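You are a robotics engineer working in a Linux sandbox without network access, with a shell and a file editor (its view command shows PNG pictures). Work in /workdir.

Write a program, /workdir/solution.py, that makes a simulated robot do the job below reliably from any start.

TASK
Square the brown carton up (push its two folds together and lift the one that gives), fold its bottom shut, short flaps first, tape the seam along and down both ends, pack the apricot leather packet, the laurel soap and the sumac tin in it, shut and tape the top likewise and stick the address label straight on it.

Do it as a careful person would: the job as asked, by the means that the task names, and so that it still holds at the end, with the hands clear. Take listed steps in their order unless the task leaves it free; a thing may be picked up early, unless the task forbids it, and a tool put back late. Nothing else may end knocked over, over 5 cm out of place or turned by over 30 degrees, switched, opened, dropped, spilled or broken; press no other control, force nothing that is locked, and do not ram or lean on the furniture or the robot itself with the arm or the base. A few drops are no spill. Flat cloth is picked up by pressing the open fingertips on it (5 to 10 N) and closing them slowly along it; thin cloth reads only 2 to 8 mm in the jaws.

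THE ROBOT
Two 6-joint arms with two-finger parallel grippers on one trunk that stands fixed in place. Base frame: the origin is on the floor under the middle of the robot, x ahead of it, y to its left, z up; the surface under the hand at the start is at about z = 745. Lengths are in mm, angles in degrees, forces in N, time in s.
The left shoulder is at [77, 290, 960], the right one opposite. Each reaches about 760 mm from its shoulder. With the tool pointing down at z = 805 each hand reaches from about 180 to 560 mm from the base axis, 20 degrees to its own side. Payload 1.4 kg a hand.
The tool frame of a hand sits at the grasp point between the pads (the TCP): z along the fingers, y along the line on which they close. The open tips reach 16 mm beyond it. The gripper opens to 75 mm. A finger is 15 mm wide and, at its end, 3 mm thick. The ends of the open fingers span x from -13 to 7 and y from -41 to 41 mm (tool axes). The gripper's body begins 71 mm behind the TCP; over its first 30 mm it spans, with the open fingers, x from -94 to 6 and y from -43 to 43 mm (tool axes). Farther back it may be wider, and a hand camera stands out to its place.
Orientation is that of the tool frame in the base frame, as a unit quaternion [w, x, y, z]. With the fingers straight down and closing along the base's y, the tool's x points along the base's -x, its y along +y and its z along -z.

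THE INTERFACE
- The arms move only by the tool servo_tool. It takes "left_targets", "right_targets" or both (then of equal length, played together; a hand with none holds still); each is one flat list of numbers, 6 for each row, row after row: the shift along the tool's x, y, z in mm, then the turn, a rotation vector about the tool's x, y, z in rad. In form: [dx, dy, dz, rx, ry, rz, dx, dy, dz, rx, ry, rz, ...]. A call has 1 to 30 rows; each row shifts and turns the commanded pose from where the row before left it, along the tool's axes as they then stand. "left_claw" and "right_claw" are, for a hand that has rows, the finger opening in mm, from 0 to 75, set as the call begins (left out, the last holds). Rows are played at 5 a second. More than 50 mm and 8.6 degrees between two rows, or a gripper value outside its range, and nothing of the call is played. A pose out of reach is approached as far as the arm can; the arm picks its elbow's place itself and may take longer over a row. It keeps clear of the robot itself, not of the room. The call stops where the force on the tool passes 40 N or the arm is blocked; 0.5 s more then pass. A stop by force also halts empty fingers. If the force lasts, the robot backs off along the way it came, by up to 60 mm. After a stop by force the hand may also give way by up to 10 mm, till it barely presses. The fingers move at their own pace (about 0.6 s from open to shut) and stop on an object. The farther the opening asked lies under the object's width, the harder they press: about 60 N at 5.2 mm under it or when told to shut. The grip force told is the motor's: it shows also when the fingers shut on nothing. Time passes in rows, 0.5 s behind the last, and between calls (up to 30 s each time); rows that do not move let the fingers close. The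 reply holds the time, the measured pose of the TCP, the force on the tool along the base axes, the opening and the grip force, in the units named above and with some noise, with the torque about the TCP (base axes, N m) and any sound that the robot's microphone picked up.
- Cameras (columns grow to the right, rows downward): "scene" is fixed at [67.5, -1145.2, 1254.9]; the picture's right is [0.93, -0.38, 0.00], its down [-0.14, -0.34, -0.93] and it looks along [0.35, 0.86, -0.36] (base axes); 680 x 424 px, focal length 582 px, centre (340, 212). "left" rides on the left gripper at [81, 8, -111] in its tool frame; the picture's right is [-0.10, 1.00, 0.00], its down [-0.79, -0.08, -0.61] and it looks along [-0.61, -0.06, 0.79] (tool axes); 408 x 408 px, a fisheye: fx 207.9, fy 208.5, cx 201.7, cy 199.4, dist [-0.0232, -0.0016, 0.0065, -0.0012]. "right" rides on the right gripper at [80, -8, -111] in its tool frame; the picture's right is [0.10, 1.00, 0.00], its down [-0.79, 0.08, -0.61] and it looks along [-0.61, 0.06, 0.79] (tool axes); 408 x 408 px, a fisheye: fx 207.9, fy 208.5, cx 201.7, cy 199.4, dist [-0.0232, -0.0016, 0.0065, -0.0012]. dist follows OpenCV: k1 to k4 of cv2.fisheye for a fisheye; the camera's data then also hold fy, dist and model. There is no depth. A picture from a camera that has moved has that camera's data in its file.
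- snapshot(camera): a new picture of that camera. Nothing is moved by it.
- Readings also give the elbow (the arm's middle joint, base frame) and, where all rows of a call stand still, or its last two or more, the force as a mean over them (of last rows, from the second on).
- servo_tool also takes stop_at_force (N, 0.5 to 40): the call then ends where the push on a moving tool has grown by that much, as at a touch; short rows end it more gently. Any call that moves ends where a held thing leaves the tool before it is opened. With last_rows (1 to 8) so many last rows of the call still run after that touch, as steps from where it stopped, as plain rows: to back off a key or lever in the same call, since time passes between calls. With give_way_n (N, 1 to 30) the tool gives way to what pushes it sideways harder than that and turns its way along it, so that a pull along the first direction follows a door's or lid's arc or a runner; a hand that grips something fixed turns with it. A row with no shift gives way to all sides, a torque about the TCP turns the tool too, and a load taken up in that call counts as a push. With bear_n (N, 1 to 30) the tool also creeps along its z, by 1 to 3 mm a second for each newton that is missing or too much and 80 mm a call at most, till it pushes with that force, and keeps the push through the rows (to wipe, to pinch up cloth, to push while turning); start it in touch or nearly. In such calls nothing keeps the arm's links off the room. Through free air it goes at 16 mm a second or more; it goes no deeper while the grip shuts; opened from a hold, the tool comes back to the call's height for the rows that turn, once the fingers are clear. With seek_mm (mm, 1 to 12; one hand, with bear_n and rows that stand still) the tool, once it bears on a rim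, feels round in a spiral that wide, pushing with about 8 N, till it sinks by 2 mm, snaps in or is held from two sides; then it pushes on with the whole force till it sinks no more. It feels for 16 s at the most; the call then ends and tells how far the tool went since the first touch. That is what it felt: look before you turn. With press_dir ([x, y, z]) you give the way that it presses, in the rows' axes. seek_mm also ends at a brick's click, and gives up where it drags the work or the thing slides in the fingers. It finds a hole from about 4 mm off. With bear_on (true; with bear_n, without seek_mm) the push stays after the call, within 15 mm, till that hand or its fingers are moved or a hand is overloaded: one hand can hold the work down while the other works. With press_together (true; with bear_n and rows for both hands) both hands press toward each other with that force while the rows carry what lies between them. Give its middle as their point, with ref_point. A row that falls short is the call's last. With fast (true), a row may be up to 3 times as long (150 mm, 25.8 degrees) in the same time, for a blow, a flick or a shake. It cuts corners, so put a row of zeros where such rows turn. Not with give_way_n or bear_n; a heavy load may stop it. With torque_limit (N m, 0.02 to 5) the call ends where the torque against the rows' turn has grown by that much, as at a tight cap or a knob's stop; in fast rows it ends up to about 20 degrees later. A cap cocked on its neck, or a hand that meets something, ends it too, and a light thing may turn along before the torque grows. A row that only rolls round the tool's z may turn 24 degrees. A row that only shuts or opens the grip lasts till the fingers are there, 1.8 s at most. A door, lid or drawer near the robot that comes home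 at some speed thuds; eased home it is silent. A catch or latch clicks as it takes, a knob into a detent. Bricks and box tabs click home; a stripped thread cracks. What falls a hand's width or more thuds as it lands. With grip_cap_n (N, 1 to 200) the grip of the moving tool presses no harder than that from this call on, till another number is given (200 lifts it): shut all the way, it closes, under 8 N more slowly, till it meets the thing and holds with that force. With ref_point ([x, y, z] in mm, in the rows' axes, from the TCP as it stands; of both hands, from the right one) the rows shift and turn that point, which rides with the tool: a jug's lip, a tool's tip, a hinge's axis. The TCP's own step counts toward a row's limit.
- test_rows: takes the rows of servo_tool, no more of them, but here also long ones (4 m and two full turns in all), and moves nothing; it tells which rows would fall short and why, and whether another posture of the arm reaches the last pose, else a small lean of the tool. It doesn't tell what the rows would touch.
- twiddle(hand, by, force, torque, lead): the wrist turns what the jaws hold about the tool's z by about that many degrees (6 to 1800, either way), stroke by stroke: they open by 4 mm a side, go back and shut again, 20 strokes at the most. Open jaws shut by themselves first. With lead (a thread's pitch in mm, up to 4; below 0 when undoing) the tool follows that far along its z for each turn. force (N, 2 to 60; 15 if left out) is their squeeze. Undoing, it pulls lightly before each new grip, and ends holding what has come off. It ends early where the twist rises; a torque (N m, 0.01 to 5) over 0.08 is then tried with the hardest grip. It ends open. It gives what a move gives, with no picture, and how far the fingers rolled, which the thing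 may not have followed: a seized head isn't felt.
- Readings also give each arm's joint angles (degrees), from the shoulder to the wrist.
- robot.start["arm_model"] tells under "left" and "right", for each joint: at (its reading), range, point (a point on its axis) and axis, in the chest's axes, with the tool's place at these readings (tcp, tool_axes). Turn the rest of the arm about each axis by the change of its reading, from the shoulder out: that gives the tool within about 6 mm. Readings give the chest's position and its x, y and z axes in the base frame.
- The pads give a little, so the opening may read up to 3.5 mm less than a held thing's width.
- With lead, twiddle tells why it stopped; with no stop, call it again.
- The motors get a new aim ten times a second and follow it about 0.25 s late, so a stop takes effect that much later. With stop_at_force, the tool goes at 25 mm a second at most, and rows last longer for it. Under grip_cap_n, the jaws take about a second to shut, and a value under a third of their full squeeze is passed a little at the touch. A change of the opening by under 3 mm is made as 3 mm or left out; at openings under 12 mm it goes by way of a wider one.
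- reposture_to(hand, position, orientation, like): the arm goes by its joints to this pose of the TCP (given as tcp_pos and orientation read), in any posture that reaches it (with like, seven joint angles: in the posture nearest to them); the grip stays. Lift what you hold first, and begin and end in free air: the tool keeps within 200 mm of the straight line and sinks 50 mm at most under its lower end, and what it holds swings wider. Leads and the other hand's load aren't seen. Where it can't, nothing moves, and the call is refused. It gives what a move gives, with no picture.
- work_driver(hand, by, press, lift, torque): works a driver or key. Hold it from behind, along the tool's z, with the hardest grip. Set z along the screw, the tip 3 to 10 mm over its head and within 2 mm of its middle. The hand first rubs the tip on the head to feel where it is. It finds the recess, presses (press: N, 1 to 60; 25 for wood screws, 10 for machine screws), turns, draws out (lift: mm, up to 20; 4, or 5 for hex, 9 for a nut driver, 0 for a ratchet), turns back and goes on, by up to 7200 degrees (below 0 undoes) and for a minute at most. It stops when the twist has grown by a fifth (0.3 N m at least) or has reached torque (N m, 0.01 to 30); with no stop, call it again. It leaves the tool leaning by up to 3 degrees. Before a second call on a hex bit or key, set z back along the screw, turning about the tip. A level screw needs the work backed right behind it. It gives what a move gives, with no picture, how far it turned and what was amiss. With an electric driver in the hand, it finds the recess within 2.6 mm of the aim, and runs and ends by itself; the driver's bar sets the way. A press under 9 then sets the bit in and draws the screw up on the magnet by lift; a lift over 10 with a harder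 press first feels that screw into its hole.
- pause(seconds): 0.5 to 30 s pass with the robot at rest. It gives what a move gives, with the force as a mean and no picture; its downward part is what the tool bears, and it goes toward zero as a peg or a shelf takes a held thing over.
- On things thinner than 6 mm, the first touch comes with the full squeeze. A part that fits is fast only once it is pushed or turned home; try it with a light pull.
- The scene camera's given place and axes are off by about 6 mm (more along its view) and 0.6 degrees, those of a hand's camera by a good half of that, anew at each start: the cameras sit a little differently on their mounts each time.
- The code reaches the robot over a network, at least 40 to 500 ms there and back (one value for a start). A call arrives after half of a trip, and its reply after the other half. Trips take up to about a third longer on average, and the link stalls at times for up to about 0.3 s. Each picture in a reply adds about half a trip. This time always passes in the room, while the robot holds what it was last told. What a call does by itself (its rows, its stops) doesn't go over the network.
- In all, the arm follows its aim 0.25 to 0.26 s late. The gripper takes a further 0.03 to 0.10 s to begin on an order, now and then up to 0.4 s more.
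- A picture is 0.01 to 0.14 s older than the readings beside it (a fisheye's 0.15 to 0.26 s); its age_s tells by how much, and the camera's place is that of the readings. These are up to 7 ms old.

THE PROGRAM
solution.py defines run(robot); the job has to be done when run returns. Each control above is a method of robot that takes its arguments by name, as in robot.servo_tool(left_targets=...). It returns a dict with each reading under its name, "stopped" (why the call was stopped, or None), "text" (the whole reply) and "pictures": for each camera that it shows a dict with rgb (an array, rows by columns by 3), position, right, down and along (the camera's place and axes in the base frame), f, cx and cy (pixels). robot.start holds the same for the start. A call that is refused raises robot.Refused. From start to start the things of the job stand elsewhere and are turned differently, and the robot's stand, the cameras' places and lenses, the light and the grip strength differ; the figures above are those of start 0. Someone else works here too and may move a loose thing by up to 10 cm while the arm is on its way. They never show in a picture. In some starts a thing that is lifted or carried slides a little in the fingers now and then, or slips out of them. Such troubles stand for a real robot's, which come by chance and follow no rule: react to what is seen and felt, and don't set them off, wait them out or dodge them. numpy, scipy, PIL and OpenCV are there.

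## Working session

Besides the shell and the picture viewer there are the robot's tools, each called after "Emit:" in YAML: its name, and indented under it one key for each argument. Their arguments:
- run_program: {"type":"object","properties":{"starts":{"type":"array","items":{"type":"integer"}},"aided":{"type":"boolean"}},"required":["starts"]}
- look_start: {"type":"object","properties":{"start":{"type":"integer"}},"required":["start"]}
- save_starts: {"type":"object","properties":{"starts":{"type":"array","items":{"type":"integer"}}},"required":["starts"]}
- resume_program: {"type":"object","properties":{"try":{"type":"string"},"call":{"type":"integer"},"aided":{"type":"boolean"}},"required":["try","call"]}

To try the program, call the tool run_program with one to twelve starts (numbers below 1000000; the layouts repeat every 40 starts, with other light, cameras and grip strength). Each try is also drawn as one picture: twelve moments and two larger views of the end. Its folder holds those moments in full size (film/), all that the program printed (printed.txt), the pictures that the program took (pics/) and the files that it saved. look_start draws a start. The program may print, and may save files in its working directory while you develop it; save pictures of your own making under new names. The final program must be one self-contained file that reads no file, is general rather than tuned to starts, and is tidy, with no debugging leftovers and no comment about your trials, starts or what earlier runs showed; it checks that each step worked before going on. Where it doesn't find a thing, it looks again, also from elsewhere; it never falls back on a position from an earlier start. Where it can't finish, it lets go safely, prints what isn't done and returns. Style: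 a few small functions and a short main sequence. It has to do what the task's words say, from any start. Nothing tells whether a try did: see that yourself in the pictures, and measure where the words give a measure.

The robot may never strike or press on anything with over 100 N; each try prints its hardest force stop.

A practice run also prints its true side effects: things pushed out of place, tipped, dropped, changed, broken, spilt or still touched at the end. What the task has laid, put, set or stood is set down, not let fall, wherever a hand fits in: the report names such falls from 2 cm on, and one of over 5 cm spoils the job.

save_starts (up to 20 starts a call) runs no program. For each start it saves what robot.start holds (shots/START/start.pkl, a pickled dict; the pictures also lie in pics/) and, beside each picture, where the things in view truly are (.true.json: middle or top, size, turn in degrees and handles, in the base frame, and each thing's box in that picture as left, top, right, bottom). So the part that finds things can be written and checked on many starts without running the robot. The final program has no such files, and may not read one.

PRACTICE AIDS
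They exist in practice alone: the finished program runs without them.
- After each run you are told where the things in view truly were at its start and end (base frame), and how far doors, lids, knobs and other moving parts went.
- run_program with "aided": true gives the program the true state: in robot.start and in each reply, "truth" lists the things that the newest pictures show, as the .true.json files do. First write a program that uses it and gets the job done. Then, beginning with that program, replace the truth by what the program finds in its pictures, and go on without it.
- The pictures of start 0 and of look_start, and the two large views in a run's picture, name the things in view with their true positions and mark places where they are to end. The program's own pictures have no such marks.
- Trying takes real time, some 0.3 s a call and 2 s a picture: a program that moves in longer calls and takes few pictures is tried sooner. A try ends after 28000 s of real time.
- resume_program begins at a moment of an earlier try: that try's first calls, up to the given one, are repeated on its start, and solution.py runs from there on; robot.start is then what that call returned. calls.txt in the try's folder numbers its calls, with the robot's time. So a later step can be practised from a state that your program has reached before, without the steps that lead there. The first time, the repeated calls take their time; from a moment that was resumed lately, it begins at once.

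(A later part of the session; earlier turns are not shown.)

View /workdir/v/m.png

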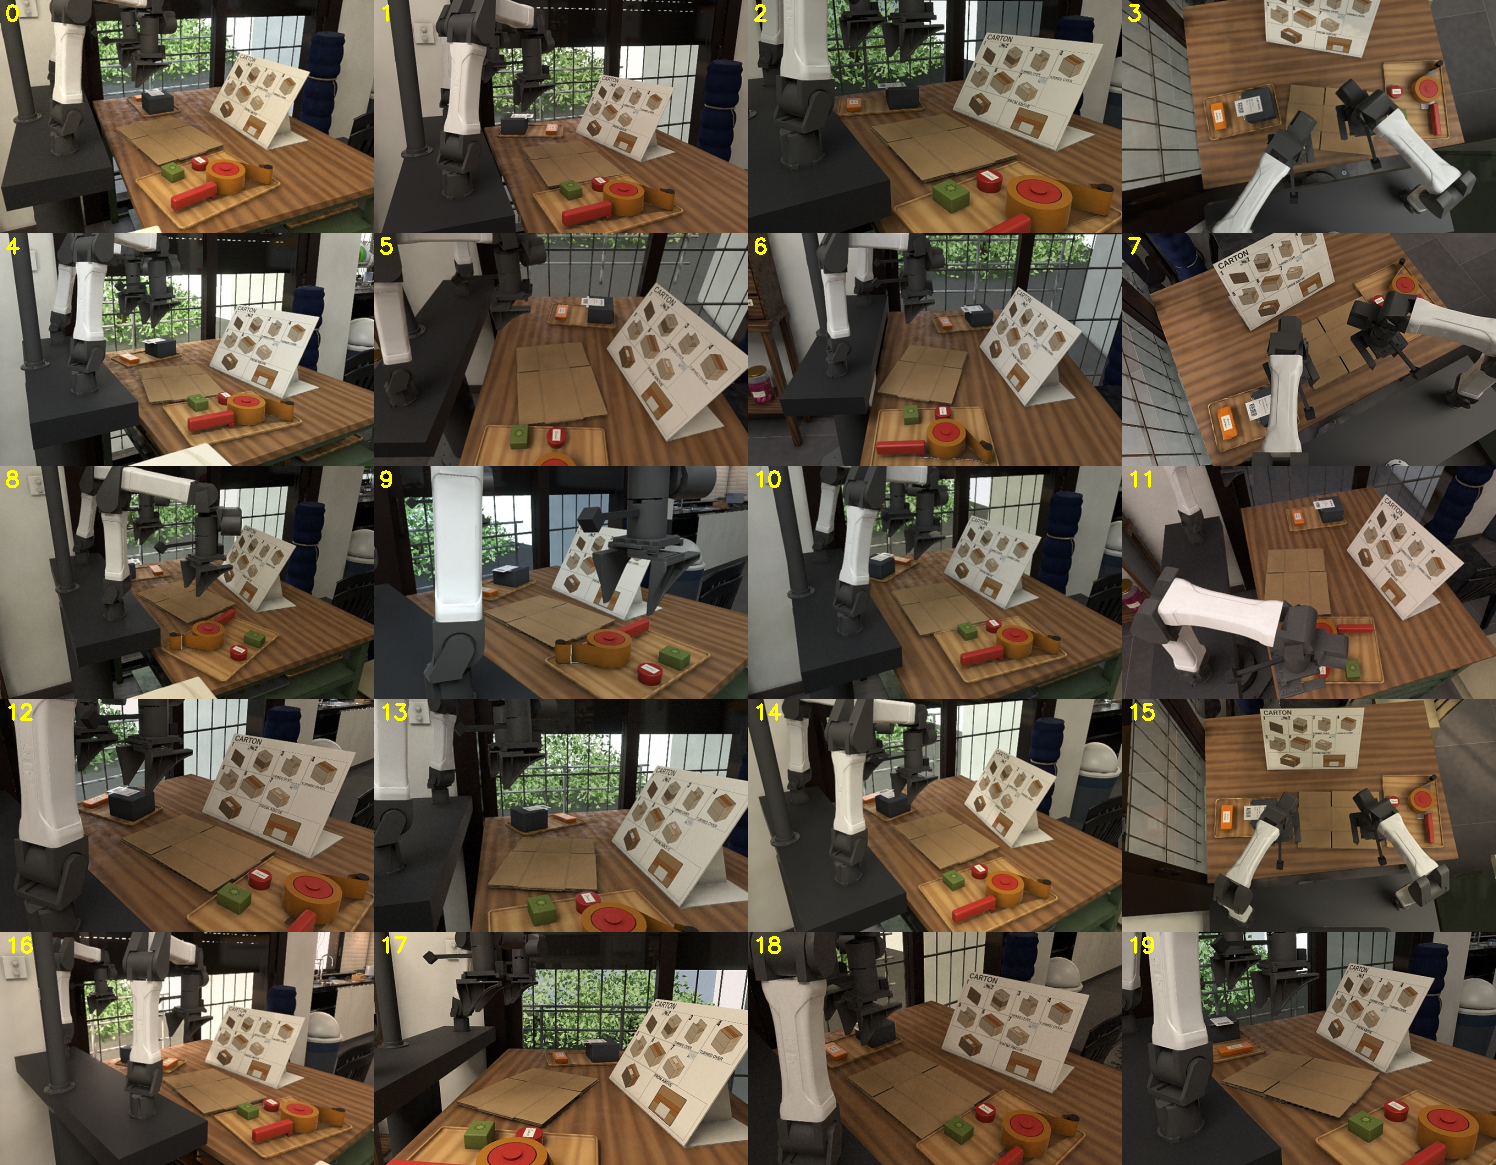

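```bash
mkdir -p /workdir/dev; cd /workdir; cat > dev/base.py <<'E'
import numpy as np, cv2, pickle, time
from scipy.spatial.transform import Rotation as Rot
np.set_printoptions(precision=1, suppress=True, linewidth=200)
DOWN = np.diag([-1.0, 1.0, -1.0])
def rot(axis, deg):
    axis = np.asarray(axis, float)
    return Rot.from_rotvec(axis / np.linalg.norm(axis) * np.radians(deg)).as_matrix()
def rx(d): return rot([1, 0, 0], d)
def ry(d): return rot([0, 1, 0], d)
def rz(d): return rot([0, 0, 1], d)
def pose(p, R=np.eye(3)):
    T = np.eye(4); T[:3, :3] = R; T[:3, 3] = p
    return T
def inv(T): return pose(-T[:3, :3].T @ T[:3, 3], T[:3, :3].T)
def rotvec(R): return Rot.from_matrix(R).as_rotvec()
def unit(v):
    v = np.asarray(v, float); return v / np.linalg.norm(v)
def read_pose(r, h):
    w, x, y, z = r[h + '_orientation']
    return pose(r[h + '_tcp_pos'], Rot.from_quat([x, y, z, w]).as_matrix())
def blend(A, B, s):
    return pose(A[:3, 3] + s * (B[:3, 3] - A[:3, 3]), A[:3, :3] @ Rot.from_rotvec(s * rotvec(A[:3, :3].T @ B[:3, :3])).as_matrix())
def gap(A, B):
    return np.linalg.norm(A[:3, 3] - B[:3, 3]), np.degrees(np.linalg.norm(rotvec(A[:3, :3].T @ B[:3, :3])))
def tool(z, x):
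    z = unit(z); x = unit(np.asarray(x, float) - z * (z @ np.asarray(x, float)))
    return np.column_stack([x, np.cross(z, x), z])
E
cat > dev/kin.py <<'E'
class Kin:
    J = [0, 1, 3, 4, 5, 6]
    def __init__(s, start, h):
        m = start['arm_model'][h]
        s.at = np.array(m['at'])[s.J]; s.rng = np.array(m['range'])[s.J]
        s.pt = np.array(m['point'])[s.J]; s.ax = np.array([unit(a) for a in np.array(m['axis'])[s.J]])
        U, _, V = np.linalg.svd(np.array(m['tool_axes']).T)
        s.T0 = pose(m['tcp'], U @ V)
        s.chest = pose(start['chest position'], np.array(start['chest axes']).T)
        s.K = [np.array([[0, -a[2], a[1]], [a[2], 0, -a[0]], [-a[1], a[0], 0]]) for a in s.ax]
    def chain(s, q):
        T = s.chest.copy(); P = []; A = []
        for i in range(6):
            P.append(T[:3, :3] @ s.pt[i] + T[:3, 3]); A.append(T[:3, :3] @ s.ax[i])
            a = np.radians(q[i] - s.at[i]); K = s.K[i]
            R = np.eye(3) + np.sin(a) * K + (1 - np.cos(a)) * K @ K
            T = T @ pose(s.pt[i] - R @ s.pt[i], R)
        return T @ s.T0, np.array(P), np.array(A)
    def fk(s, q): return s.chain(q)[0]
    def ik(s, T, q=None, n=60):
        q = np.array(s.at if q is None else q, float)
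        for _ in range(n):
            F, P, A = s.chain(q)
            e = np.r_[T[:3, 3] - F[:3, 3], 200 * cv2.Rodrigues(T[:3, :3] @ F[:3, :3].T)[0].ravel()]
            if np.linalg.norm(e) < 0.2: break
            Jm = np.vstack([np.cross(A, F[:3, 3] - P).T, 200 * A.T])
            d = np.degrees(np.linalg.solve(Jm.T @ Jm + 30 * np.eye(6), Jm.T @ e))
            d *= min(1, 20 / max(np.abs(d).max(), 1e-9))
            q = np.clip(q + d, s.rng[:, 0], s.rng[:, 1])
        return q, np.linalg.norm(e)
    def margin(s, q): return np.minimum(q - s.rng[:, 0], s.rng[:, 1] - q).min()
E
cat > dev/rig0.py <<'E'
class Rig:
    def __init__(s, robot):
        s.robot = robot; s.r = robot.start
        s.cmd = {h: read_pose(s.r, h) for h in ('left', 'right')}
        s.log = []; s.n = 0
    def T(s, h): return read_pose(s.r, h)
    def go(s, left=None, right=None, step=45, turn=8, **kw):
        ways = {h: (w if isinstance(w, list) else [w]) for h, w in (('left', left), ('right', right)) if w is not None}
        n = max(len(w) for w in ways.values())
        rows = {h: [] for h in ways}; cur = {h: s.cmd[h] for h in ways}
        for i in range(n):
            tg = {h: w[min(i, len(w) - 1)] for h, w in ways.items()}
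            k = max(1, max(int(np.ceil(max(gap(cur[h], tg[h])[0] / step, gap(cur[h], tg[h])[1] / turn))) for h in ways))
            for h in ways:
                rows[h] += [blend(cur[h], tg[h], (j + 1) / k) for j in range(k)]; cur[h] = tg[h]
        m = len(next(iter(rows.values())))
        for i in range(0, m, 30):
            a = dict(kw)
            for h in ways:
                flat = []
                for P in rows[h][i:i + 30]:
                    D = inv(s.cmd[h]) @ P; s.cmd[h] = P
                    flat += [float(v) for v in np.r_[D[:3, 3], rotvec(D[:3, :3])]]
                a[h + '_targets'] = flat
            s.r = s.robot.servo_tool(**a); s.n += 1
            for h in ways:
                T = s.T(h)
                print(s.n, h[0], 'cmd', s.cmd[h][:3, 3], 'err', T[:3, 3] - s.cmd[h][:3, 3], np.degrees(rotvec(T[:3, :3] @ s.cmd[h][:3, :3].T)), 'F', s.r[h + '_wrist_force'], 'g', s.r[h + '_grip_width'], s.r['stopped'] or '')
            s.log.append({k: v for k, v in s.r.items()})
            if s.r['stopped']: break
        return s.r
    def snap(s, cam):
        s.r = s.robot.snapshot(camera=cam); s.n += 1
        s.log.append(dict(s.r))
        return s.r['pictures'][cam]
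    def save(s): pickle.dump(s.log, open('log.pkl', 'wb'))
E
cat > dev/e1.py <<'E'
def run(robot):
    g = Rig(robot)
    r = g.go(right=g.cmd['right']); print(r['text']); print(list(r), list(r['pictures']))
    r = g.go(right=g.cmd['right'])
    g.go(left=pose([300, 300, 1000], DOWN), right=pose([400, -200, 1000], DOWN))
    g.go(right=g.cmd['right'])
    g.go(right=g.cmd['right'])
    g.snap('right'); print(g.r['text'])
    g.go(right=pose([560, -130, 1020], ry(-35) @ DOWN)); g.snap('right')
    g.go(right=pose([600, -30, 1020], ry(-10) @ DOWN)); g.snap('right')
    g.go(right=pose([420, -470, 900], DOWN)); g.snap('right')
    g.go(right=pose([540, -470, 880], DOWN)); g.snap('right')
    g.go(right=pose([540, -400, 880], rz(-80)@ry(-10)@DOWN)); g.snap('right')
    g.go(left=pose([470, 280, 900], DOWN)); g.snap('left')
    g.snap('scene')
    g.save()
E
cat dev/base.py dev/rig0.py dev/e1.py > solution.py
cat dev/base.py dev/kin.py > dev/k.py
python3 - <<'E'
import sys; sys.path.insert(0,'/workdir/dev')
from k import *
s=pickle.load(open('/workdir/shots/0/start.pkl','rb'))
K=Kin(s,'right')
for T in (pose([560, -130, 1020], ry(-35) @ DOWN),pose([600, -30, 1020], ry(-10) @ DOWN),pose([540, -470, 880], DOWN),pose([540, -400, 880], rz(-80)@ry(-10)@DOWN)):
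    print(K.ik(T), T[:3,2])
E
```

```text
(array([ 21.1,  41.3,  42.7,  62.8, 101.9,  17.5]), np.float64(0.040686164026304344)) [ 0.6  0.  -0.8]
(array([25.9, 62.5, 11.5, 88. , 94.2, 25.6]), np.float64(117.3393912785586)) [ 0.2  0.  -1. ]
(array([-18. ,  78.4,   2. ,  88. ,  90. , -18. ]), np.float64(32.81496446743645)) [ 0.  0. -1.]
(array([-13.3,  56.2,  43.5,  76.4,  99.2,  66.3]), np.float64(0.006264732708763138)) [ 0.  -0.2 -1. ]
```

Emit:
run_program:
  starts: [0]
  aided: true

```text
start 0: the program ran to its end; ended at 20 s after 19 calls; force stops 0; side effects: none; picture: runs/004_start0/film.png
truly, at the start (base frame, mm): apricot leather packet middle [465.0, 384.0, 760.0], turned -177.0 degrees; brown carton inside top [351.0, -27.0, 823.0], turned -79.0 degrees; laurel soap middle [343.0, -368.0, 766.0], turned -74.0 degrees; sumac tin middle [440.0, -346.0, 763.0], turned -78.0 degrees; address label middle [473.0, 246.0, 825.0], turned -177.0 degrees; brown carton back bottom flap middle [337.0, -183.0, 756.0], turned to 0.0 degrees (shut 90.0, open 0.0); brown carton right bottom flap middle [348.0, -216.0, 749.0], turned to -0.0 degrees (shut 90.0, open 0.0); brown carton left bottom flap middle [305.0, 0.0, 753.0], turned to 0.0 degrees (shut 90.0, open 0.0); brown carton left wall middle [393.0, 17.0, 753.0], turned to 2.0 degrees (shut 90.0, open 0.0); brown carton back wall middle [429.0, -164.0, 756.0], turned to 178.0 degrees (shut 90.0, open 0.0); label feeder middle [475.0, 213.0, 787.0], turned -177.0 degrees; brown carton front bottom flap middle [308.0, -36.0, 747.0], turned to 0.0 degrees (shut 90.0, open 0.0); brown carton right wall middle [436.0, -199.0, 749.0], turned to 2.0 degrees (shut 90.0, open 0.0);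 brown carton left top flap middle [481.0, 35.0, 753.0], turned to 0.0 degrees (shut 90.0, open 0.0); brown carton back top flap middle [521.0, -146.0, 756.0], turned to 0.0 degrees (shut 90.0, open 0.0); brown carton right top flap middle [524.0, -181.0, 749.0], turned to -0.0 degrees (shut 90.0, open 0.0)
truly, at the end (base frame, mm): brown carton middle [400.0, -17.0, 747.0], turned -79.0 degrees; apricot leather packet middle [465.0, 384.0, 760.0], turned -177.0 degrees; brown carton inside top [351.0, -27.0, 823.0], turned -79.0 degrees; laurel soap middle [343.0, -368.0, 766.0], turned -74.0 degrees; sumac tin middle [440.0, -346.0, 763.0], turned -78.0 degrees; address label middle [473.0, 246.0, 825.0], turned -177.0 degrees; red tape gun middle [431.0, -480.0, 779.0], turned 12.0 degrees; label feeder middle [475.0, 213.0, 787.0], turned -177.0 degrees; label tray middle [471.0, 289.0, 751.0], turned -177.0 degrees; tape gun tray middle [424.0, -436.0, 751.0], turned -78.0 degrees; grooved pillar middle [596.0, -513.0, 634.0], turned -90.0 degrees; pane tray middle [500.0, -403.0, 595.0], turned -90.0 degrees; brown carton left top flap middle [481.0, 35.0, 753.0], turned to 0.0 degrees (shut 90.0, open 0.0); brown carton left wall middle [393.0, 17.0, 753.0], turned to 2.0 degrees (shut 90.0, open 0.0); brown carton front top flap middle [492.0, 1.0, 747.0], turned to 0.0 degrees (shut 90.0, open 0.0); brown carton right top flap middle [524.0, -181.0, 749.0], turned to -0.0 degrees (shut 90.0, open 0.0)
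truly, parts that move: brown carton back bottom flap turns from 90 (shut) to 0 (open) degrees: 0 at the start, 0 to 0 on the way, 0 at the end; brown carton right bottom flap turns from 90 (shut) to 0 (open) degrees: -0 at the start, -0 to -0 on the way, -0 at the end; brown carton left bottom flap turns from 90 (shut) to 0 (open) degrees: 0 at the start, 0 to 0 on the way, 0 at the end; brown carton left wall turns from 90 (shut) to 0 (open) degrees: 2 at the start, 2 to 2 on the way, 2 at the end; brown carton back wall turns from 90 (shut) to 0 (open) degrees: 178 at the start, 178 to 178 on the way, 178 at the end; brown carton front bottom flap turns from 90 (shut) to 0 (open) degrees: 0 at the start, 0 to 0 on the way, 0 at the end; brown carton right wall turns from 90 (shut) to 0 (open) degrees: 2 at the start, 2 to 2 on the way, 2 at the end; brown carton left top flap turns from 90 (shut) to 0 (open) degrees: 0 at the start, 0 to 0 on the way, 0 at the end
1 r cmd [ 291.9 -162.1 1001.6] err [0.1 0.  0. ] [0. 0. 0.] F [0.3, 0.4, 0.1] g 74.9 
time: 0.8
left_tcp_pos: [311.0, 123.2, 1001.6]
left_orientation: [-0.001, 0.0, 1.0, 0.001]
left_wrist_force: [0.6, -0.5, 1.2]
left_mean force: [0.19, -0.38, -0.14]
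left_torque: [0.01, -0.03, 0.01]
left_grip_width: 74.9
left_grasp_force: 0.1
left_joint angles: [31.0, 16.2, 0.0, 81.0, 82.8, 90.1, 31.0]
left_elbow: [139.9, 252.2, 1213.0]
right_tcp_pos: [292.0, -162.1, 1001.6]
right_orientation: [0.002, 0.0, 1.0, 0.006]
right_wrist_force: [0.3, 0.4, 0.1]
right_mean force: [0.02, -0.27, -0.06]
right_torque: [-0.03, 0.03, 0.01]
right_grip_width: 74.9
right_grasp_force: 0.1
right_joint angles: [26.3, 7.6, 0.0, 91.5, 80.4, 89.5, 26.3]
right_elbow: [108.9, -276.0, 1221.9]
right joints allow a turn about the tool's z of: [90.0, -150.0]
chest position: [-0.0, 0.2, 960.1]
chest axes: [[1.0, 0.0, 0.0], [0.0, 1.0, 0.0], [0.0, 0.0, 1.0]]
['stopped', 'text', 'time', 'left_tcp_pos', 'left_orientation', 'left_wrist_force', 'left_mean force', 'left_torque', 'left_grip_width', 'left_grasp_force', 'left_joint angles', 'left_elbow', 'right_tcp_pos', 'right_orientation', 'right_wrist_force', 'right_mean force', 'right_torque', 'right_grip_width', 'right_grasp_force', 'right_joint angles', 'right_elbow', "right joints allow a turn about the tool's z of", 'chest position', 'chest axes', 'truth', 'pictures'] []
2 r cmd [ 291.9 -162.1 1001.6] err [0.1 0.  0. ] [0. 0. 0.] F [-0.2, 0.0, -0.4] g 74.9 
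3 l cmd [ 300.  300. 1000.] err [ 0.2  2.4 -2.8] [0.5 0.2 0.2] F [4.8, -0.5, 1.3] g 74.9 
3 r cmd [ 400. -200. 1000.] err [ 1.3  1.1 -0.3] [ 0.5 -1.   0.1] F [-10.0, -1.4, -4.6] g 74.9 
4 r cmd [ 400. -200. 1000.] err [ 1.6  1.4 -0.1] [ 0.5 -1.1 -0. ] F [-2.8, -0.2, -1.2] g 74.9 
5 r cmd [ 400. -200. 1000.] err [ 1.7  1.3 -0.1] [ 0.5 -1.1 -0. ] F [-3.1, -0.1, -1.8] g 74.9 
taken
7 r cmd [ 560. -130. 1020.] err [-3.8  2.9  0.9] [ 0.2 -0.   0.2] F [-11.1, -5.3, -6.0] g 74.9 
9 r cmd [ 600.  -30. 1020.] err [-35.4 -86.2   3.9] [  0.3 -23.4   0.1] F [-4.8, -1.1, -1.4] g 74.9 
11 r cmd [ 420. -470.  900.] err [ 22.7 -87.9 -60.1] [ -0.5 -22.4   0. ] F [-4.8, 4.2, 0.2] g 74.9 
13 r cmd [ 540. -470.  880.] err [ 20.  -91.5  -7.5] [ -0.5 -23.7   0.2] F [-6.3, 4.2, 0.9] g 74.9 
15 r cmd [ 540. -400.  880.] err [ 17.7 -87.4 -18. ] [  0.6 -21.6   0.3] F [4.4, -2.4, 0.6] g 74.9 
17 l cmd [470. 280. 900.] err [-2.3  2.4  4.4] [ 0.5  0.  -0.2] F [-10.3, 0.6, -1.5] g 74.9
```

```bash
cd /workdir; ls runs/004_start0 runs/004_start0/*/; cat runs/004_start0/calls.txt | cut -c1-200 | head -30; python3 - <<'E'
import pickle,cv2,numpy as np,glob
L=pickle.load(open(glob.glob('runs/004_start0/**/log.pkl',recursive=True)[0],'rb'))
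ims=[p['rgb'][:,:,::-1] for r in L for c,p in r['pictures'].items() if c!='scene']
print(len(ims))
cv2.imwrite('v/a.png',np.vstack([np.hstack([cv2.resize(i,None,fx=1.4,fy=1.4,interpolation=cv2.INTER_CUBIC) for i in ims[k:k+3]]) for k in (1,4)]))
print(L[7]['text'][:600]); 
for r in L: 
    if 'short' in r['text'] or 'reach' in r['text']: print([l for l in r['text'].split('\n') if 'short' in l or 'reach' in l])
print(L[-1].keys())
E
```

```text
runs/004_start0:
calls.txt
film
film.png
log.pkl
pics
printed.txt
solution.py

runs/004_start0/film/:
00_0s.png
01_0s.png
02_5s.png
03_5s.png
04_12s.png
05_12s.png
06_17s.png
07_17s.png
08_19s.png
09_19s.png
10_20s.png
11_20s.png

runs/004_start0/pics/:
000_left.json
000_left.png
000_right.json
000_right.png
000_scene.json
000_scene.png
007_right.json
007_right.png
009_right.json
009_right.png
011_right.json
011_right.png
014_right.json
014_right.png
016_right.json
016_right.png
019_right.json
019_right.png
021_left.json
021_left.png
022_scene.json
022_scene.png
1 0.8 s servo_tool
2 1.8 s servo_tool
3 3.3 s servo_tool
4 4.2 s servo_tool
5 5.2 s servo_tool
6 5.4 s snapshot
7 7.2 s servo_tool
8 7.4 s snapshot
9 8.4 s servo_tool
10 8.6 s snapshot
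11 11.7 s servo_tool
12 11.9 s snapshot
13 13.5 s servo_tool
14 13.7 s snapshot
15 16.7 s servo_tool
16 17.0 s snapshot
17 18.9 s servo_tool
18 19.1 s snapshot
19 19.4 s snapshot
7
taken
["right hand out of reach, approached as far as the arm can: row 1 (row 1: the arm can't take that pose from this posture; short by 15.0 mm and 3.0 degrees)"]
dict_keys(['stopped', 'text', 'taken', 'truth', 'pictures'])
```

View /workdir/v/a.png

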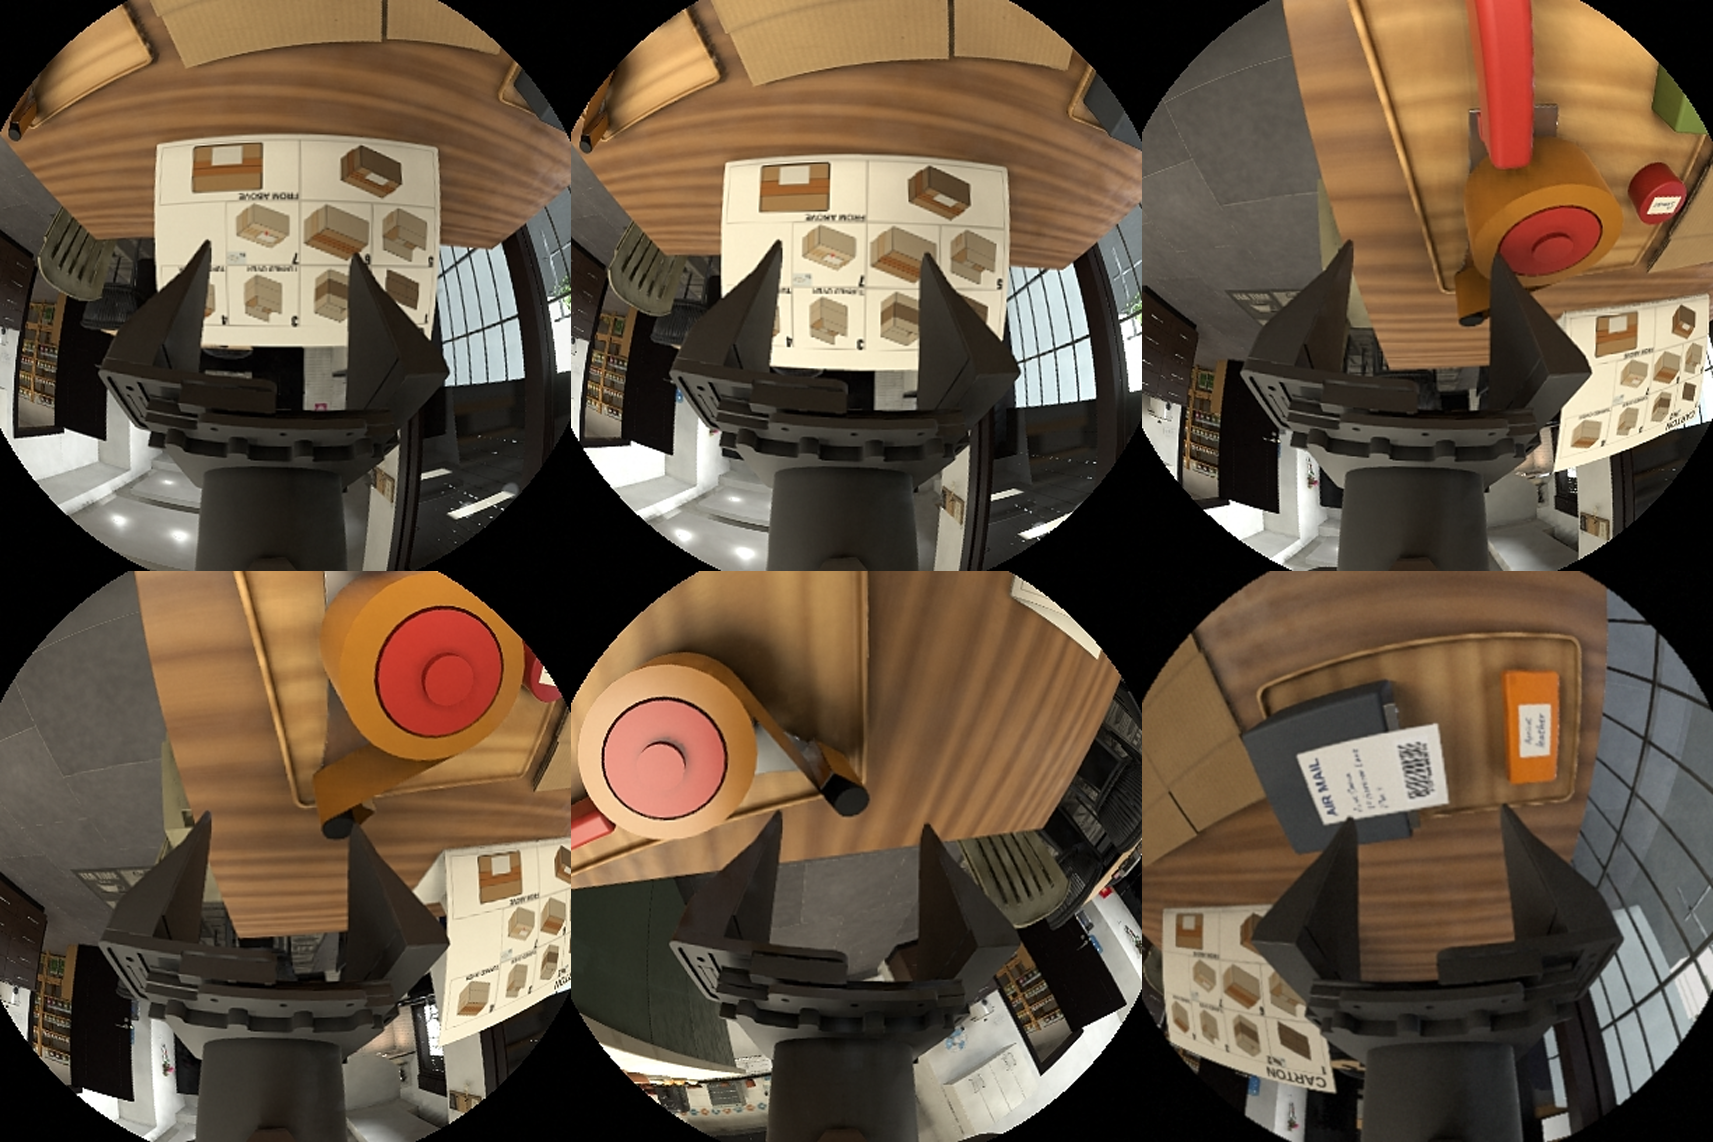

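```bash
cd /workdir; python3 - <<'E'
import pickle,cv2,numpy as np
def cr(st,x0,y0,x1,y1,f,c='scene'):
    s=pickle.load(open(f'shots/{st}/start.pkl','rb'))
    im=s['pictures'][c]['rgb'][:,:,::-1]
    return cv2.resize(im[y0:y1,x0:x1],None,fx=f,fy=f,interpolation=cv2.INTER_CUBIC)
a=cr(9,290,260,530,400,4); b=cr(2,440,284,680,424,4)
cv2.imwrite('v/a.png',np.vstack([a,b]))
E
```

```text
(no output)
```

View /workdir/v/a.png

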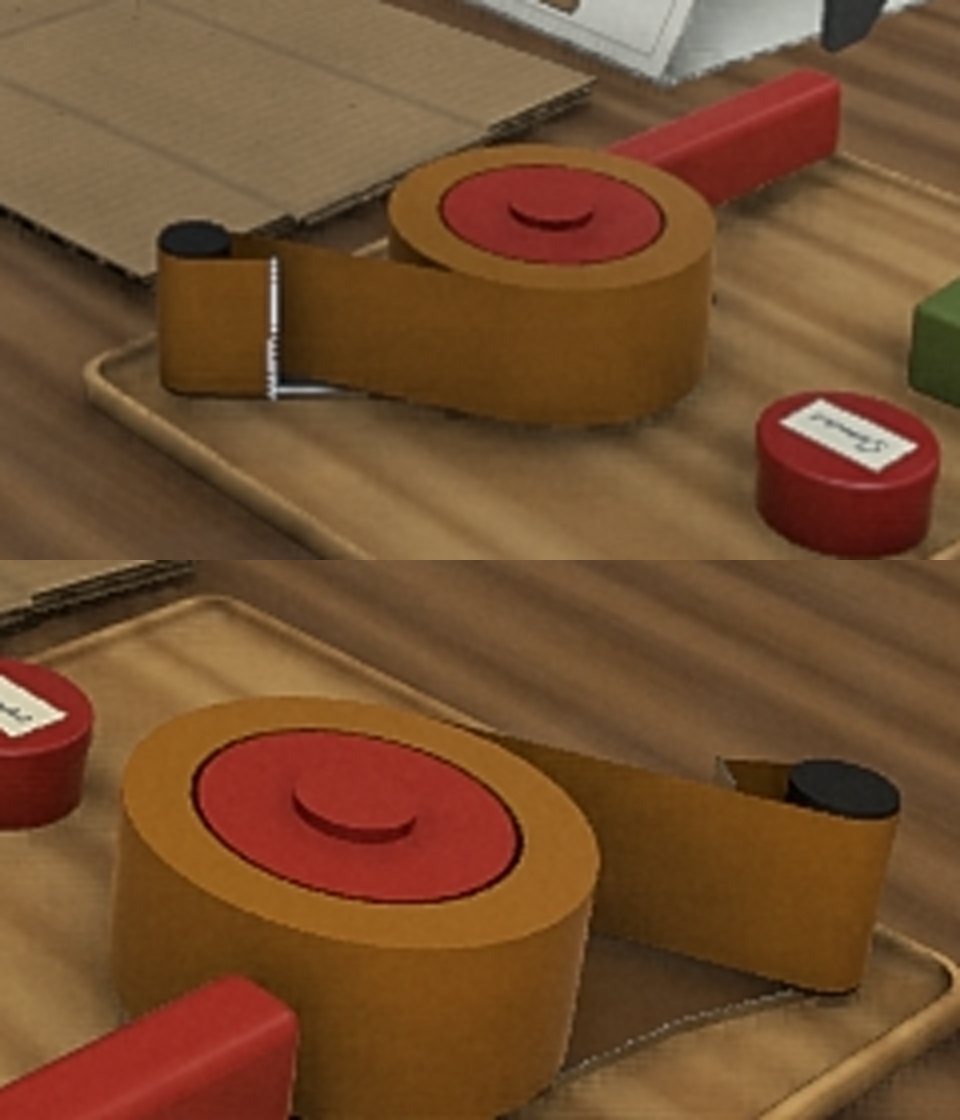

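```bash
cd /workdir; cat > dev/cam.py <<'E'
class Cam:
    def __init__(s, pic, T=None):
        s.rgb = pic['rgb']; s.f = np.array([pic['f'], pic.get('fy', pic['f'])]); s.c = np.array([pic['cx'], pic['cy']])
        s.k = np.array(pic['dist']) if pic.get('model') == 'fisheye' else None
        U, _, V = np.linalg.svd(np.column_stack([pic['right'], pic['down'], pic['along']]))
        s.T = pose(pic['position'], U @ V) if T is None else T
    def px(s, P, T=None):
        T = s.T if T is None else T
        X = (np.asarray(P, float) - T[:3, 3]) @ T[:3, :3]
        if s.k is None: return X[..., :2] / np.maximum(X[..., 2:], 1e-6) * s.f + s.c
        r = np.linalg.norm(X[..., :2], axis=-1, keepdims=True) + 1e-9
        t = np.arctan2(r, X[..., 2:]); t2 = t * t
        return X[..., :2] / r * t * (1 + t2 * (s.k[0] + t2 * (s.k[1] + t2 * (s.k[2] + t2 * s.k[3])))) * s.f + s.c
    def ray(s, uv, T=None):
        T = s.T if T is None else T
        m = (np.asarray(uv, float) - s.c) / s.f
        if s.k is None: d = np.concatenate([m, np.ones_like(m[..., :1])], -1)
        else:
            r = np.linalg.norm(m, axis=-1, keepdims=True) + 1e-9; t = r.copy()
            for _ in range(6):
                t2 = t * t; t = r / (1 + t2 * (s.k[0] + t2 * (s.k[1] + t2 * (s.k[2] + t2 * s.k[3]))))
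            d = np.concatenate([m / r * np.sin(t), np.cos(t)], -1)
        return (d / np.linalg.norm(d, axis=-1, keepdims=True)) @ T[:3, :3].T
    def on(s, uv, z, T=None):
        T = s.T if T is None else T
        d = s.ray(uv, T)
        return T[:3, 3] + d * ((z - T[2, 3]) / d[..., 2:])
E
cat dev/base.py dev/kin.py dev/cam.py > dev/k.py
cat > dev/util.py <<'E'
from k import *
import json,glob
def start(st): return pickle.load(open(f'/workdir/shots/{st}/start.pkl','rb'))
def truth(st):
    T={}
    for c in ('scene','left','right'):
        for t in json.load(open(f'/workdir/shots/{st}/pics/000_{c}.true.json'))['things']: T[t['name']]=t
    return T
def line(im,cam,A,B,f=1,col=(0,255,0),T=None):
    P=np.linspace(A,B,20); uv=(cam.px(P,T)+.5)*f-.5
    cv2.polylines(im,[np.round(np.clip(uv,-5000,5000)*16).astype(np.int32)],False,col,1,cv2.LINE_AA,4)
def big(cam,f): return cv2.resize(cam.rgb[:,:,::-1],None,fx=f,fy=f,interpolation=cv2.INTER_CUBIC)
def grid(ims,n):
    h=max(i.shape[0] for i in ims); w=max(i.shape[1] for i in ims)
    ims=[cv2.copyMakeBorder(i,0,h-i.shape[0],0,w-i.shape[1],0) for i in ims]
    while len(ims)%n: ims.append(ims[0]*0)
    return np.vstack([np.hstack(ims[i:i+n]) for i in range(0,len(ims),n)])
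def lastrun(k=-1): return sorted(glob.glob('/workdir/runs/*_start*'),key=lambda s:int(s.split('/')[-1].split('_')[0]))[k]
def getlog(d=None): return pickle.load(open((d or lastrun())+'/log.pkl','rb'))
E
cd dev; python3 - <<'E'
from util import *
ims=[]
for st in (0,2,3,4,6,7):
    s=start(st);t=truth(st)['brown carton inside']
    a=np.radians(t['yaw']); u=np.array([np.cos(a),np.sin(a),0]); v=np.array([-u[1],u[0],0])
    c=np.array(t['top'])+50*v; c[2]=755
    cam=Cam(s['pictures']['right']); im=big(cam,1.3)
    C=[c+u*i+v*j for i,j in ((-110,-131),(260,-131),(260,131),(-110,131))]
    for i in range(4): line(im,cam,C[i],C[i-1],1.3)
    ims.append(im[:350])
cv2.imwrite('../v/a.png',grid(ims,3))
E
```

```text
(no output)
```

View /workdir/v/a.png

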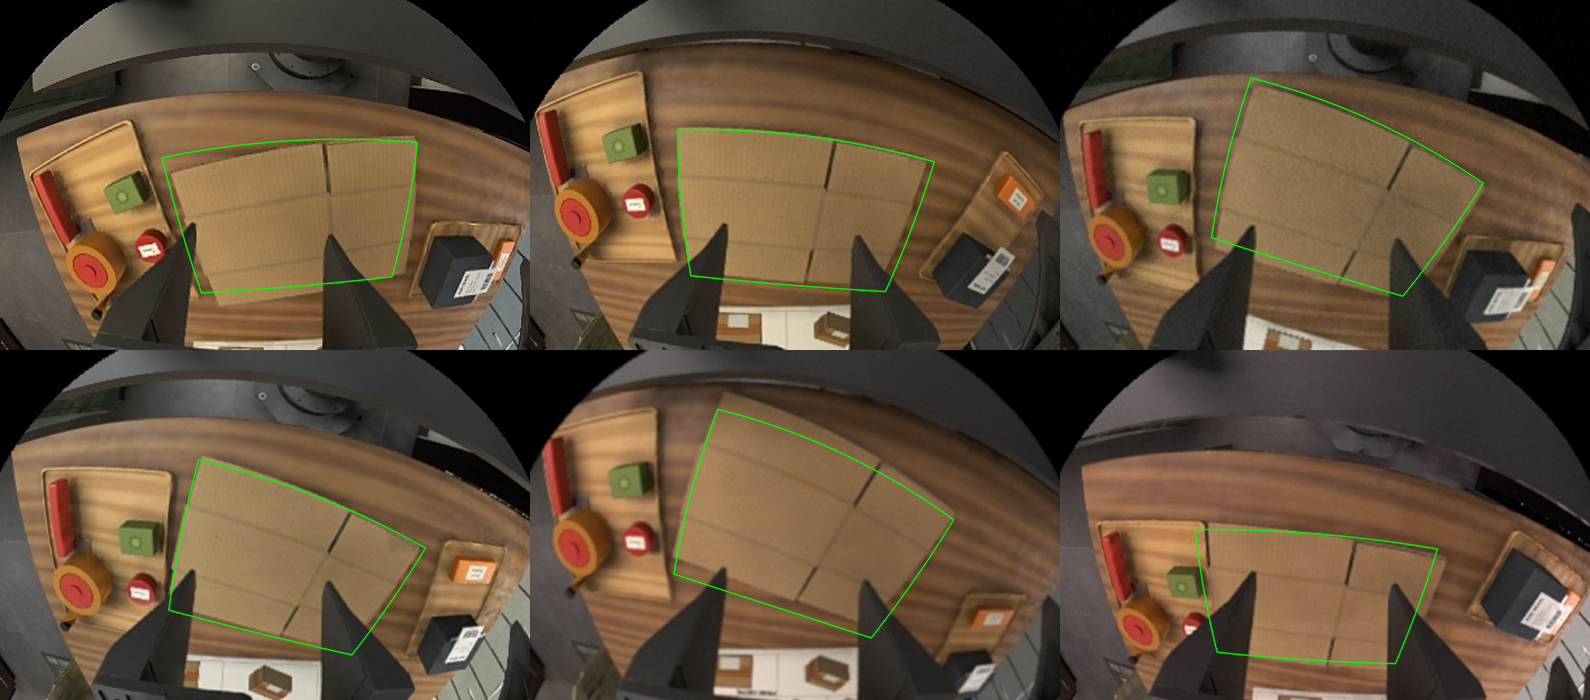

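```bash
cd /workdir; cat > dev/rig0.py <<'E'
class Rig:
    def __init__(s, robot):
        s.robot = robot; s.r = robot.start
        s.kin = {h: Kin(robot.start if 'arm_model' in robot.start else START0, h) for h in ('left', 'right')}
        s.cmd = {h: read_pose(s.r, h) for h in ('left', 'right')}
        s.log = []; s.n = 0; s.verbose = False
    def T(s, h): return read_pose(s.r, h)
    def q(s, h): return np.array(s.r[h + '_joint angles'])[Kin.J]
    def jway(s, h, T, q0=None):
        K = s.kin[h]; q0 = K.ik(s.cmd[h], s.q(h))[0]
        q1, e = K.ik(T, q0)
        if e > 1:
            q1, e = K.ik(T, np.array([0, 30, 60, 0, 90, 0.]))
        if e > 1 or K.margin(q1) < 1: print('UNREACHABLE', h, T[:3, 3], q1, e); return None
        n = int(np.abs(q1 - q0).max() / 6) + 1
        return [K.fk(q0 + (q1 - q0) * (i + 1) / n) for i in range(n - 1)] + [T]
    def jgo(s, left=None, right=None, **kw):
        w = {h: s.jway(h, T) for h, T in (('left', left), ('right', right)) if T is not None}
        w = {h: v for h, v in w.items() if v}
        if w: return s.go(**w, **kw)
    def go(s, left=None, right=None, step=45, turn=8, **kw):
        ways = {h: (w if isinstance(w, list) else [w]) for h, w in (('left', left), ('right', right)) if w is not None}
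        n = max(len(w) for w in ways.values())
        rows = {h: [] for h in ways}; cur = {h: s.cmd[h] for h in ways}
        for i in range(n):
            tg = {h: w[min(i, len(w) - 1)] for h, w in ways.items()}
            k = max(1, max(int(np.ceil(max(gap(cur[h], tg[h])[0] / step, gap(cur[h], tg[h])[1] / turn))) for h in ways))
            for h in ways:
                rows[h] += [blend(cur[h], tg[h], (j + 1) / k) for j in range(k)]; cur[h] = tg[h]
        m = len(next(iter(rows.values())))
        for i in range(0, m, 30):
            a = dict(kw)
            for h in ways:
                flat = []
                for P in rows[h][i:i + 30]:
                    D = inv(s.cmd[h]) @ P; s.cmd[h] = P
                    flat += [float(v) for v in np.r_[D[:3, 3], rotvec(D[:3, :3])]]
                a[h + '_targets'] = flat
            s.r = s.robot.servo_tool(**a); s.n += 1
            short = [l for l in s.r['text'].split('\n') if 'reach' in l or 'short' in l]
            for h in ways:
                T = s.T(h)
                if s.verbose or short or s.r['stopped']: print(s.n, h[0], 'cmd', s.cmd[h][:3, 3], 'err', T[:3, 3] - s.cmd[h][:3, 3], np.degrees(rotvec(T[:3, :3] @ s.cmd[h][:3, :3].T)), 'F', s.r[h + '_wrist_force'], 'g', s.r[h + '_grip_width'], s.r['stopped'] or '', short or '')
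            s.log.append(dict(s.r, cmd=dict(s.cmd)))
            if s.r['stopped'] or short:
                for h in ways: s.cmd[h] = s.T(h)
                break
        return s.r
    def snap(s, cam):
        r = s.robot.snapshot(camera=cam); s.n += 1
        s.log.append(dict(s.r, cmd=dict(s.cmd), **r) if False else {**s.r, **r, 'cmd': dict(s.cmd)})
        return r['pictures'][cam]
    def save(s): pickle.dump(s.log, open('log.pkl', 'wb'))
CAMT = {'right': pose([80, -8, -111], tool([-0.61, 0.06, 0.79], [0.10, 1, 0])), 'left': pose([81, 8, -111], tool([-0.61, -0.06, 0.79], [-0.10, 1, 0]))}
E
cat > dev/e2.py <<'E'
def run(robot):
    g = Rig(robot); rng = np.random.default_rng(1)
    c = np.array([410, -90, 750.])
    for h, sg in (('right', -1), ('left', 1)):
        o = 'left' if h == 'right' else 'right'
        g.jgo(**{o: pose([250, -sg * 480, 1020], DOWN)})
        n = 0
        while n < 16:
            p = np.array([rng.uniform(250, 520), rng.uniform(-170, 120) + (sg - 1) * 40, rng.uniform(890, 1020)])
            R = rz(rng.uniform(-100, 100)) @ rx(rng.uniform(-40, 40)) @ ry(rng.uniform(-60, 20)) @ DOWN
            T = pose(p, R); C = T @ CAMT[h]
            d = (c - C[:3, 3]) @ C[:3, :3]; d /= np.linalg.norm(d)
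            if not (abs(d[0]) < .3 and -.6 < d[1] < -.1): continue
            q, e = g.kin[h].ik(T)
            if e > 1 or g.kin[h].margin(q) < 8: continue
            g.jgo(**{h: T}); g.go(**{h: [g.cmd[h]] * 2}); g.snap(h); n += 1
        g.jgo(**{h: pose([300, sg * 300, 1020], DOWN)})
    g.save()
E
cat dev/base.py dev/kin.py dev/cam.py dev/rig0.py dev/e2.py > solution.py
```

```text
(no output)
```

Emit:
run_program:
  starts: [0,6]
  aided: true

```text
start 0: the program ran to its end; ended at 163 s after 100 calls; force stops 0; side effects: none; picture: runs/005_start0/film.png
truly, at the start (base frame, mm): apricot leather packet middle [465.0, 384.0, 760.0], turned -177.0 degrees; brown carton inside top [351.0, -27.0, 823.0], turned -79.0 degrees; laurel soap middle [343.0, -368.0, 766.0], turned -74.0 degrees; sumac tin middle [440.0, -346.0, 763.0], turned -78.0 degrees; address label middle [473.0, 246.0, 825.0], turned -177.0 degrees; brown carton back bottom flap middle [337.0, -183.0, 756.0], turned to 0.0 degrees (shut 90.0, open 0.0); brown carton right bottom flap middle [348.0, -216.0, 749.0], turned to -0.0 degrees (shut 90.0, open 0.0); brown carton left bottom flap middle [305.0, 0.0, 753.0], turned to 0.0 degrees (shut 90.0, open 0.0); brown carton left wall middle [393.0, 17.0, 753.0], turned to 2.0 degrees (shut 90.0, open 0.0); brown carton back wall middle [429.0, -164.0, 756.0], turned to 178.0 degrees (shut 90.0, open 0.0); label feeder middle [475.0, 213.0, 787.0], turned -177.0 degrees; brown carton front bottom flap middle [308.0, -36.0, 747.0], turned to 0.0 degrees (shut 90.0, open 0.0); brown carton right wall middle [436.0, -199.0, 749.0], turned to 2.0 degrees (shut 90.0, open 0.0); brown carton left top flap middle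 [481.0, 35.0, 753.0], turned to 0.0 degrees (shut 90.0, open 0.0); brown carton back top flap middle [521.0, -146.0, 756.0], turned to 0.0 degrees (shut 90.0, open 0.0); brown carton right top flap middle [524.0, -181.0, 749.0], turned to -0.0 degrees (shut 90.0, open 0.0)
truly, at the end (base frame, mm): brown carton middle [400.0, -17.0, 747.0], turned -79.0 degrees; apricot leather packet middle [465.0, 384.0, 760.0], turned -177.0 degrees; brown carton inside top [351.0, -27.0, 823.0], turned -79.0 degrees; laurel soap middle [343.0, -368.0, 766.0], turned -74.0 degrees; sumac tin middle [440.0, -346.0, 763.0], turned -78.0 degrees; address label middle [473.0, 246.0, 825.0], turned -177.0 degrees; label feeder middle [475.0, 213.0, 787.0], turned -177.0 degrees; red tape gun middle [431.0, -480.0, 779.0], turned 12.0 degrees; label tray middle [471.0, 289.0, 751.0], turned -177.0 degrees; tape gun tray middle [424.0, -436.0, 751.0], turned -78.0 degrees; brown carton right bottom flap middle [348.0, -216.0, 749.0], turned to -0.0 degrees (shut 90.0, open 0.0); balcony door left sash middle [589.0, 541.0, 1107.0], slid to -0.0 (shut 0.0, open 600.0); brown carton left wall middle [393.0, 17.0, 753.0], turned to 2.0 degrees (shut 90.0, open 0.0); brown carton left bottom flap middle [305.0, 0.0, 753.0], turned to 0.0 degrees (shut 90.0, open 0.0); brown carton back bottom flap middle [337.0, -183.0, 756.0], turned to 0.0 degrees (shut 90.0, open 0.0); brown carton left top flap middle [481.0, 35.0, 753.0], turned to 0.0 degrees (shut 90.0, open 0.0)
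truly, parts that move: brown carton back bottom flap turns from 90 (shut) to 0 (open) degrees: 0 at the start, 0 to 0 on the way, 0 at the end; brown carton right bottom flap turns from 90 (shut) to 0 (open) degrees: -0 at the start, -0 to -0 on the way, -0 at the end; brown carton left bottom flap turns from 90 (shut) to 0 (open) degrees: 0 at the start, 0 to 0 on the way, 0 at the end; brown carton left wall turns from 90 (shut) to 0 (open) degrees: 2 at the start, 2 to 2 on the way, 2 at the end; brown carton back wall turns from 90 (shut) to 0 (open) degrees: 178 at the start, 178 to 178 on the way, 178 at the end; brown carton front bottom flap turns from 90 (shut) to 0 (open) degrees: 0 at the start, 0 to 0 on the way, 0 at the end; brown carton right wall turns from 90 (shut) to 0 (open) degrees: 2 at the start, 2 to 2 on the way, 2 at the end; brown carton left top flap turns from 90 (shut) to 0 (open) degrees: 0 at the start, 0 to 0 on the way, 0 at the end

start 6: the program ran to its end; ended at 171 s after 100 calls; force stops 0; side effects: none; picture: runs/005_start6/film.png
truly, at the start (base frame, mm): apricot leather packet middle [455.0, 277.0, 760.0], turned -80.0 degrees; brown carton inside top [328.0, -54.0, 823.0], turned -107.0 degrees; laurel soap middle [295.0, -411.0, 766.0], turned -86.0 degrees; sumac tin middle [395.0, -409.0, 763.0], turned -90.0 degrees; address label middle [591.0, 300.0, 825.0], turned -80.0 degrees; brown carton back bottom flap middle [242.0, -185.0, 756.0], turned to 0.0 degrees (shut 90.0, open 0.0); brown carton back wall middle [332.0, -211.0, 756.0], turned to 178.0 degrees (shut 90.0, open 0.0); brown carton right bottom flap middle [236.0, -219.0, 749.0], turned to -0.0 degrees (shut 90.0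, open 0.0); brown carton left bottom flap middle [299.0, -8.0, 753.0], turned to 0.0 degrees (shut 90.0, open 0.0); brown carton right wall middle [322.0, -245.0, 749.0], turned to 2.0 degrees (shut 90.0, open 0.0); brown carton front bottom flap middle [285.0, -41.0, 747.0], turned to 0.0 degrees (shut 90.0, open 0.0); brown carton back top flap middle [422.0, -238.0, 756.0], turned to 0.0 degrees (shut 90.0, open 0.0); brown carton left wall middle [385.0, -34.0, 753.0], turned to 2.0 degrees (shut 90.0, open 0.0); brown carton right top flap middle [408.0, -271.0, 749.0], turned to -0.0 degrees (shut 90.0, open 0.0); brown carton front top flap middle [465.0, -95.0, 747.0], turned to 0.0 degrees (shut 90.0, open 0.0); brown carton left top flap middle [472.0, -60.0, 753.0], turned to 0.0 degrees (shut 90.0, open 0.0)
truly, at the end (base frame, mm): brown carton middle [375.0, -68.0, 747.0], turned -107.0 degrees; apricot leather packet middle [455.0, 277.0, 760.0], turned -80.0 degrees; brown carton inside top [328.0, -54.0, 823.0], turned -107.0 degrees; laurel soap middle [295.0, -411.0, 766.0], turned -86.0 degrees; sumac tin middle [395.0, -409.0, 763.0], turned -90.0 degrees; address label middle [591.0, 300.0, 825.0], turned -80.0 degrees; red tape gun middle [358.0, -539.0, 779.0], turned 0.0 degrees; tape gun tray middle [360.0, -494.0, 751.0], turned -90.0 degrees; balcony door left sash middle [539.0, 541.0, 1107.0], slid to -0.0 (shut 0.0, open 600.0); label tray middle [549.0, 293.0, 751.0], turned -80.0 degrees; brown carton right wall middle [322.0, -245.0, 749.0], turned to 2.0 degrees (shut 90.0, open 0.0); brown carton right bottom flap middle [236.0, -219.0, 749.0], turned to -0.0 degrees (shut 90.0, open 0.0); brown carton right top flap middle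 [408.0, -271.0, 749.0], turned to -0.0 degrees (shut 90.0, open 0.0); brown carton back wall middle [332.0, -211.0, 756.0], turned to 178.0 degrees (shut 90.0, open 0.0); label feeder middle [623.0, 306.0, 787.0], turned -80.0 degrees; brown carton back bottom flap middle [242.0, -185.0, 756.0], turned to 0.0 degrees (shut 90.0, open 0.0)
truly, parts that move: brown carton back bottom flap turns from 90 (shut) to 0 (open) degrees: 0 at the start, 0 to 0 on the way, 0 at the end; brown carton back wall turns from 90 (shut) to 0 (open) degrees: 178 at the start, 178 to 178 on the way, 178 at the end; brown carton right bottom flap turns from 90 (shut) to 0 (open) degrees: -0 at the start, -0 to -0 on the way, -0 at the end; brown carton left bottom flap turns from 90 (shut) to 0 (open) degrees: 0 at the start, 0 to 0 on the way, 0 at the end; brown carton right wall turns from 90 (shut) to 0 (open) degrees: 2 at the start, 2 to 2 on the way, 2 at the end; brown carton front bottom flap turns from 90 (shut) to 0 (open) degrees: 0 at the start, 0 to 0 on the way, 0 at the end; brown carton back top flap turns from 90 (shut) to 0 (open) degrees: 0 at the start, 0 to 0 on the way, 0 at the end; brown carton left wall turns from 90 (shut) to 0 (open) degrees: 2 at the start, 2 to 2 on the way, 2 at the end
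```

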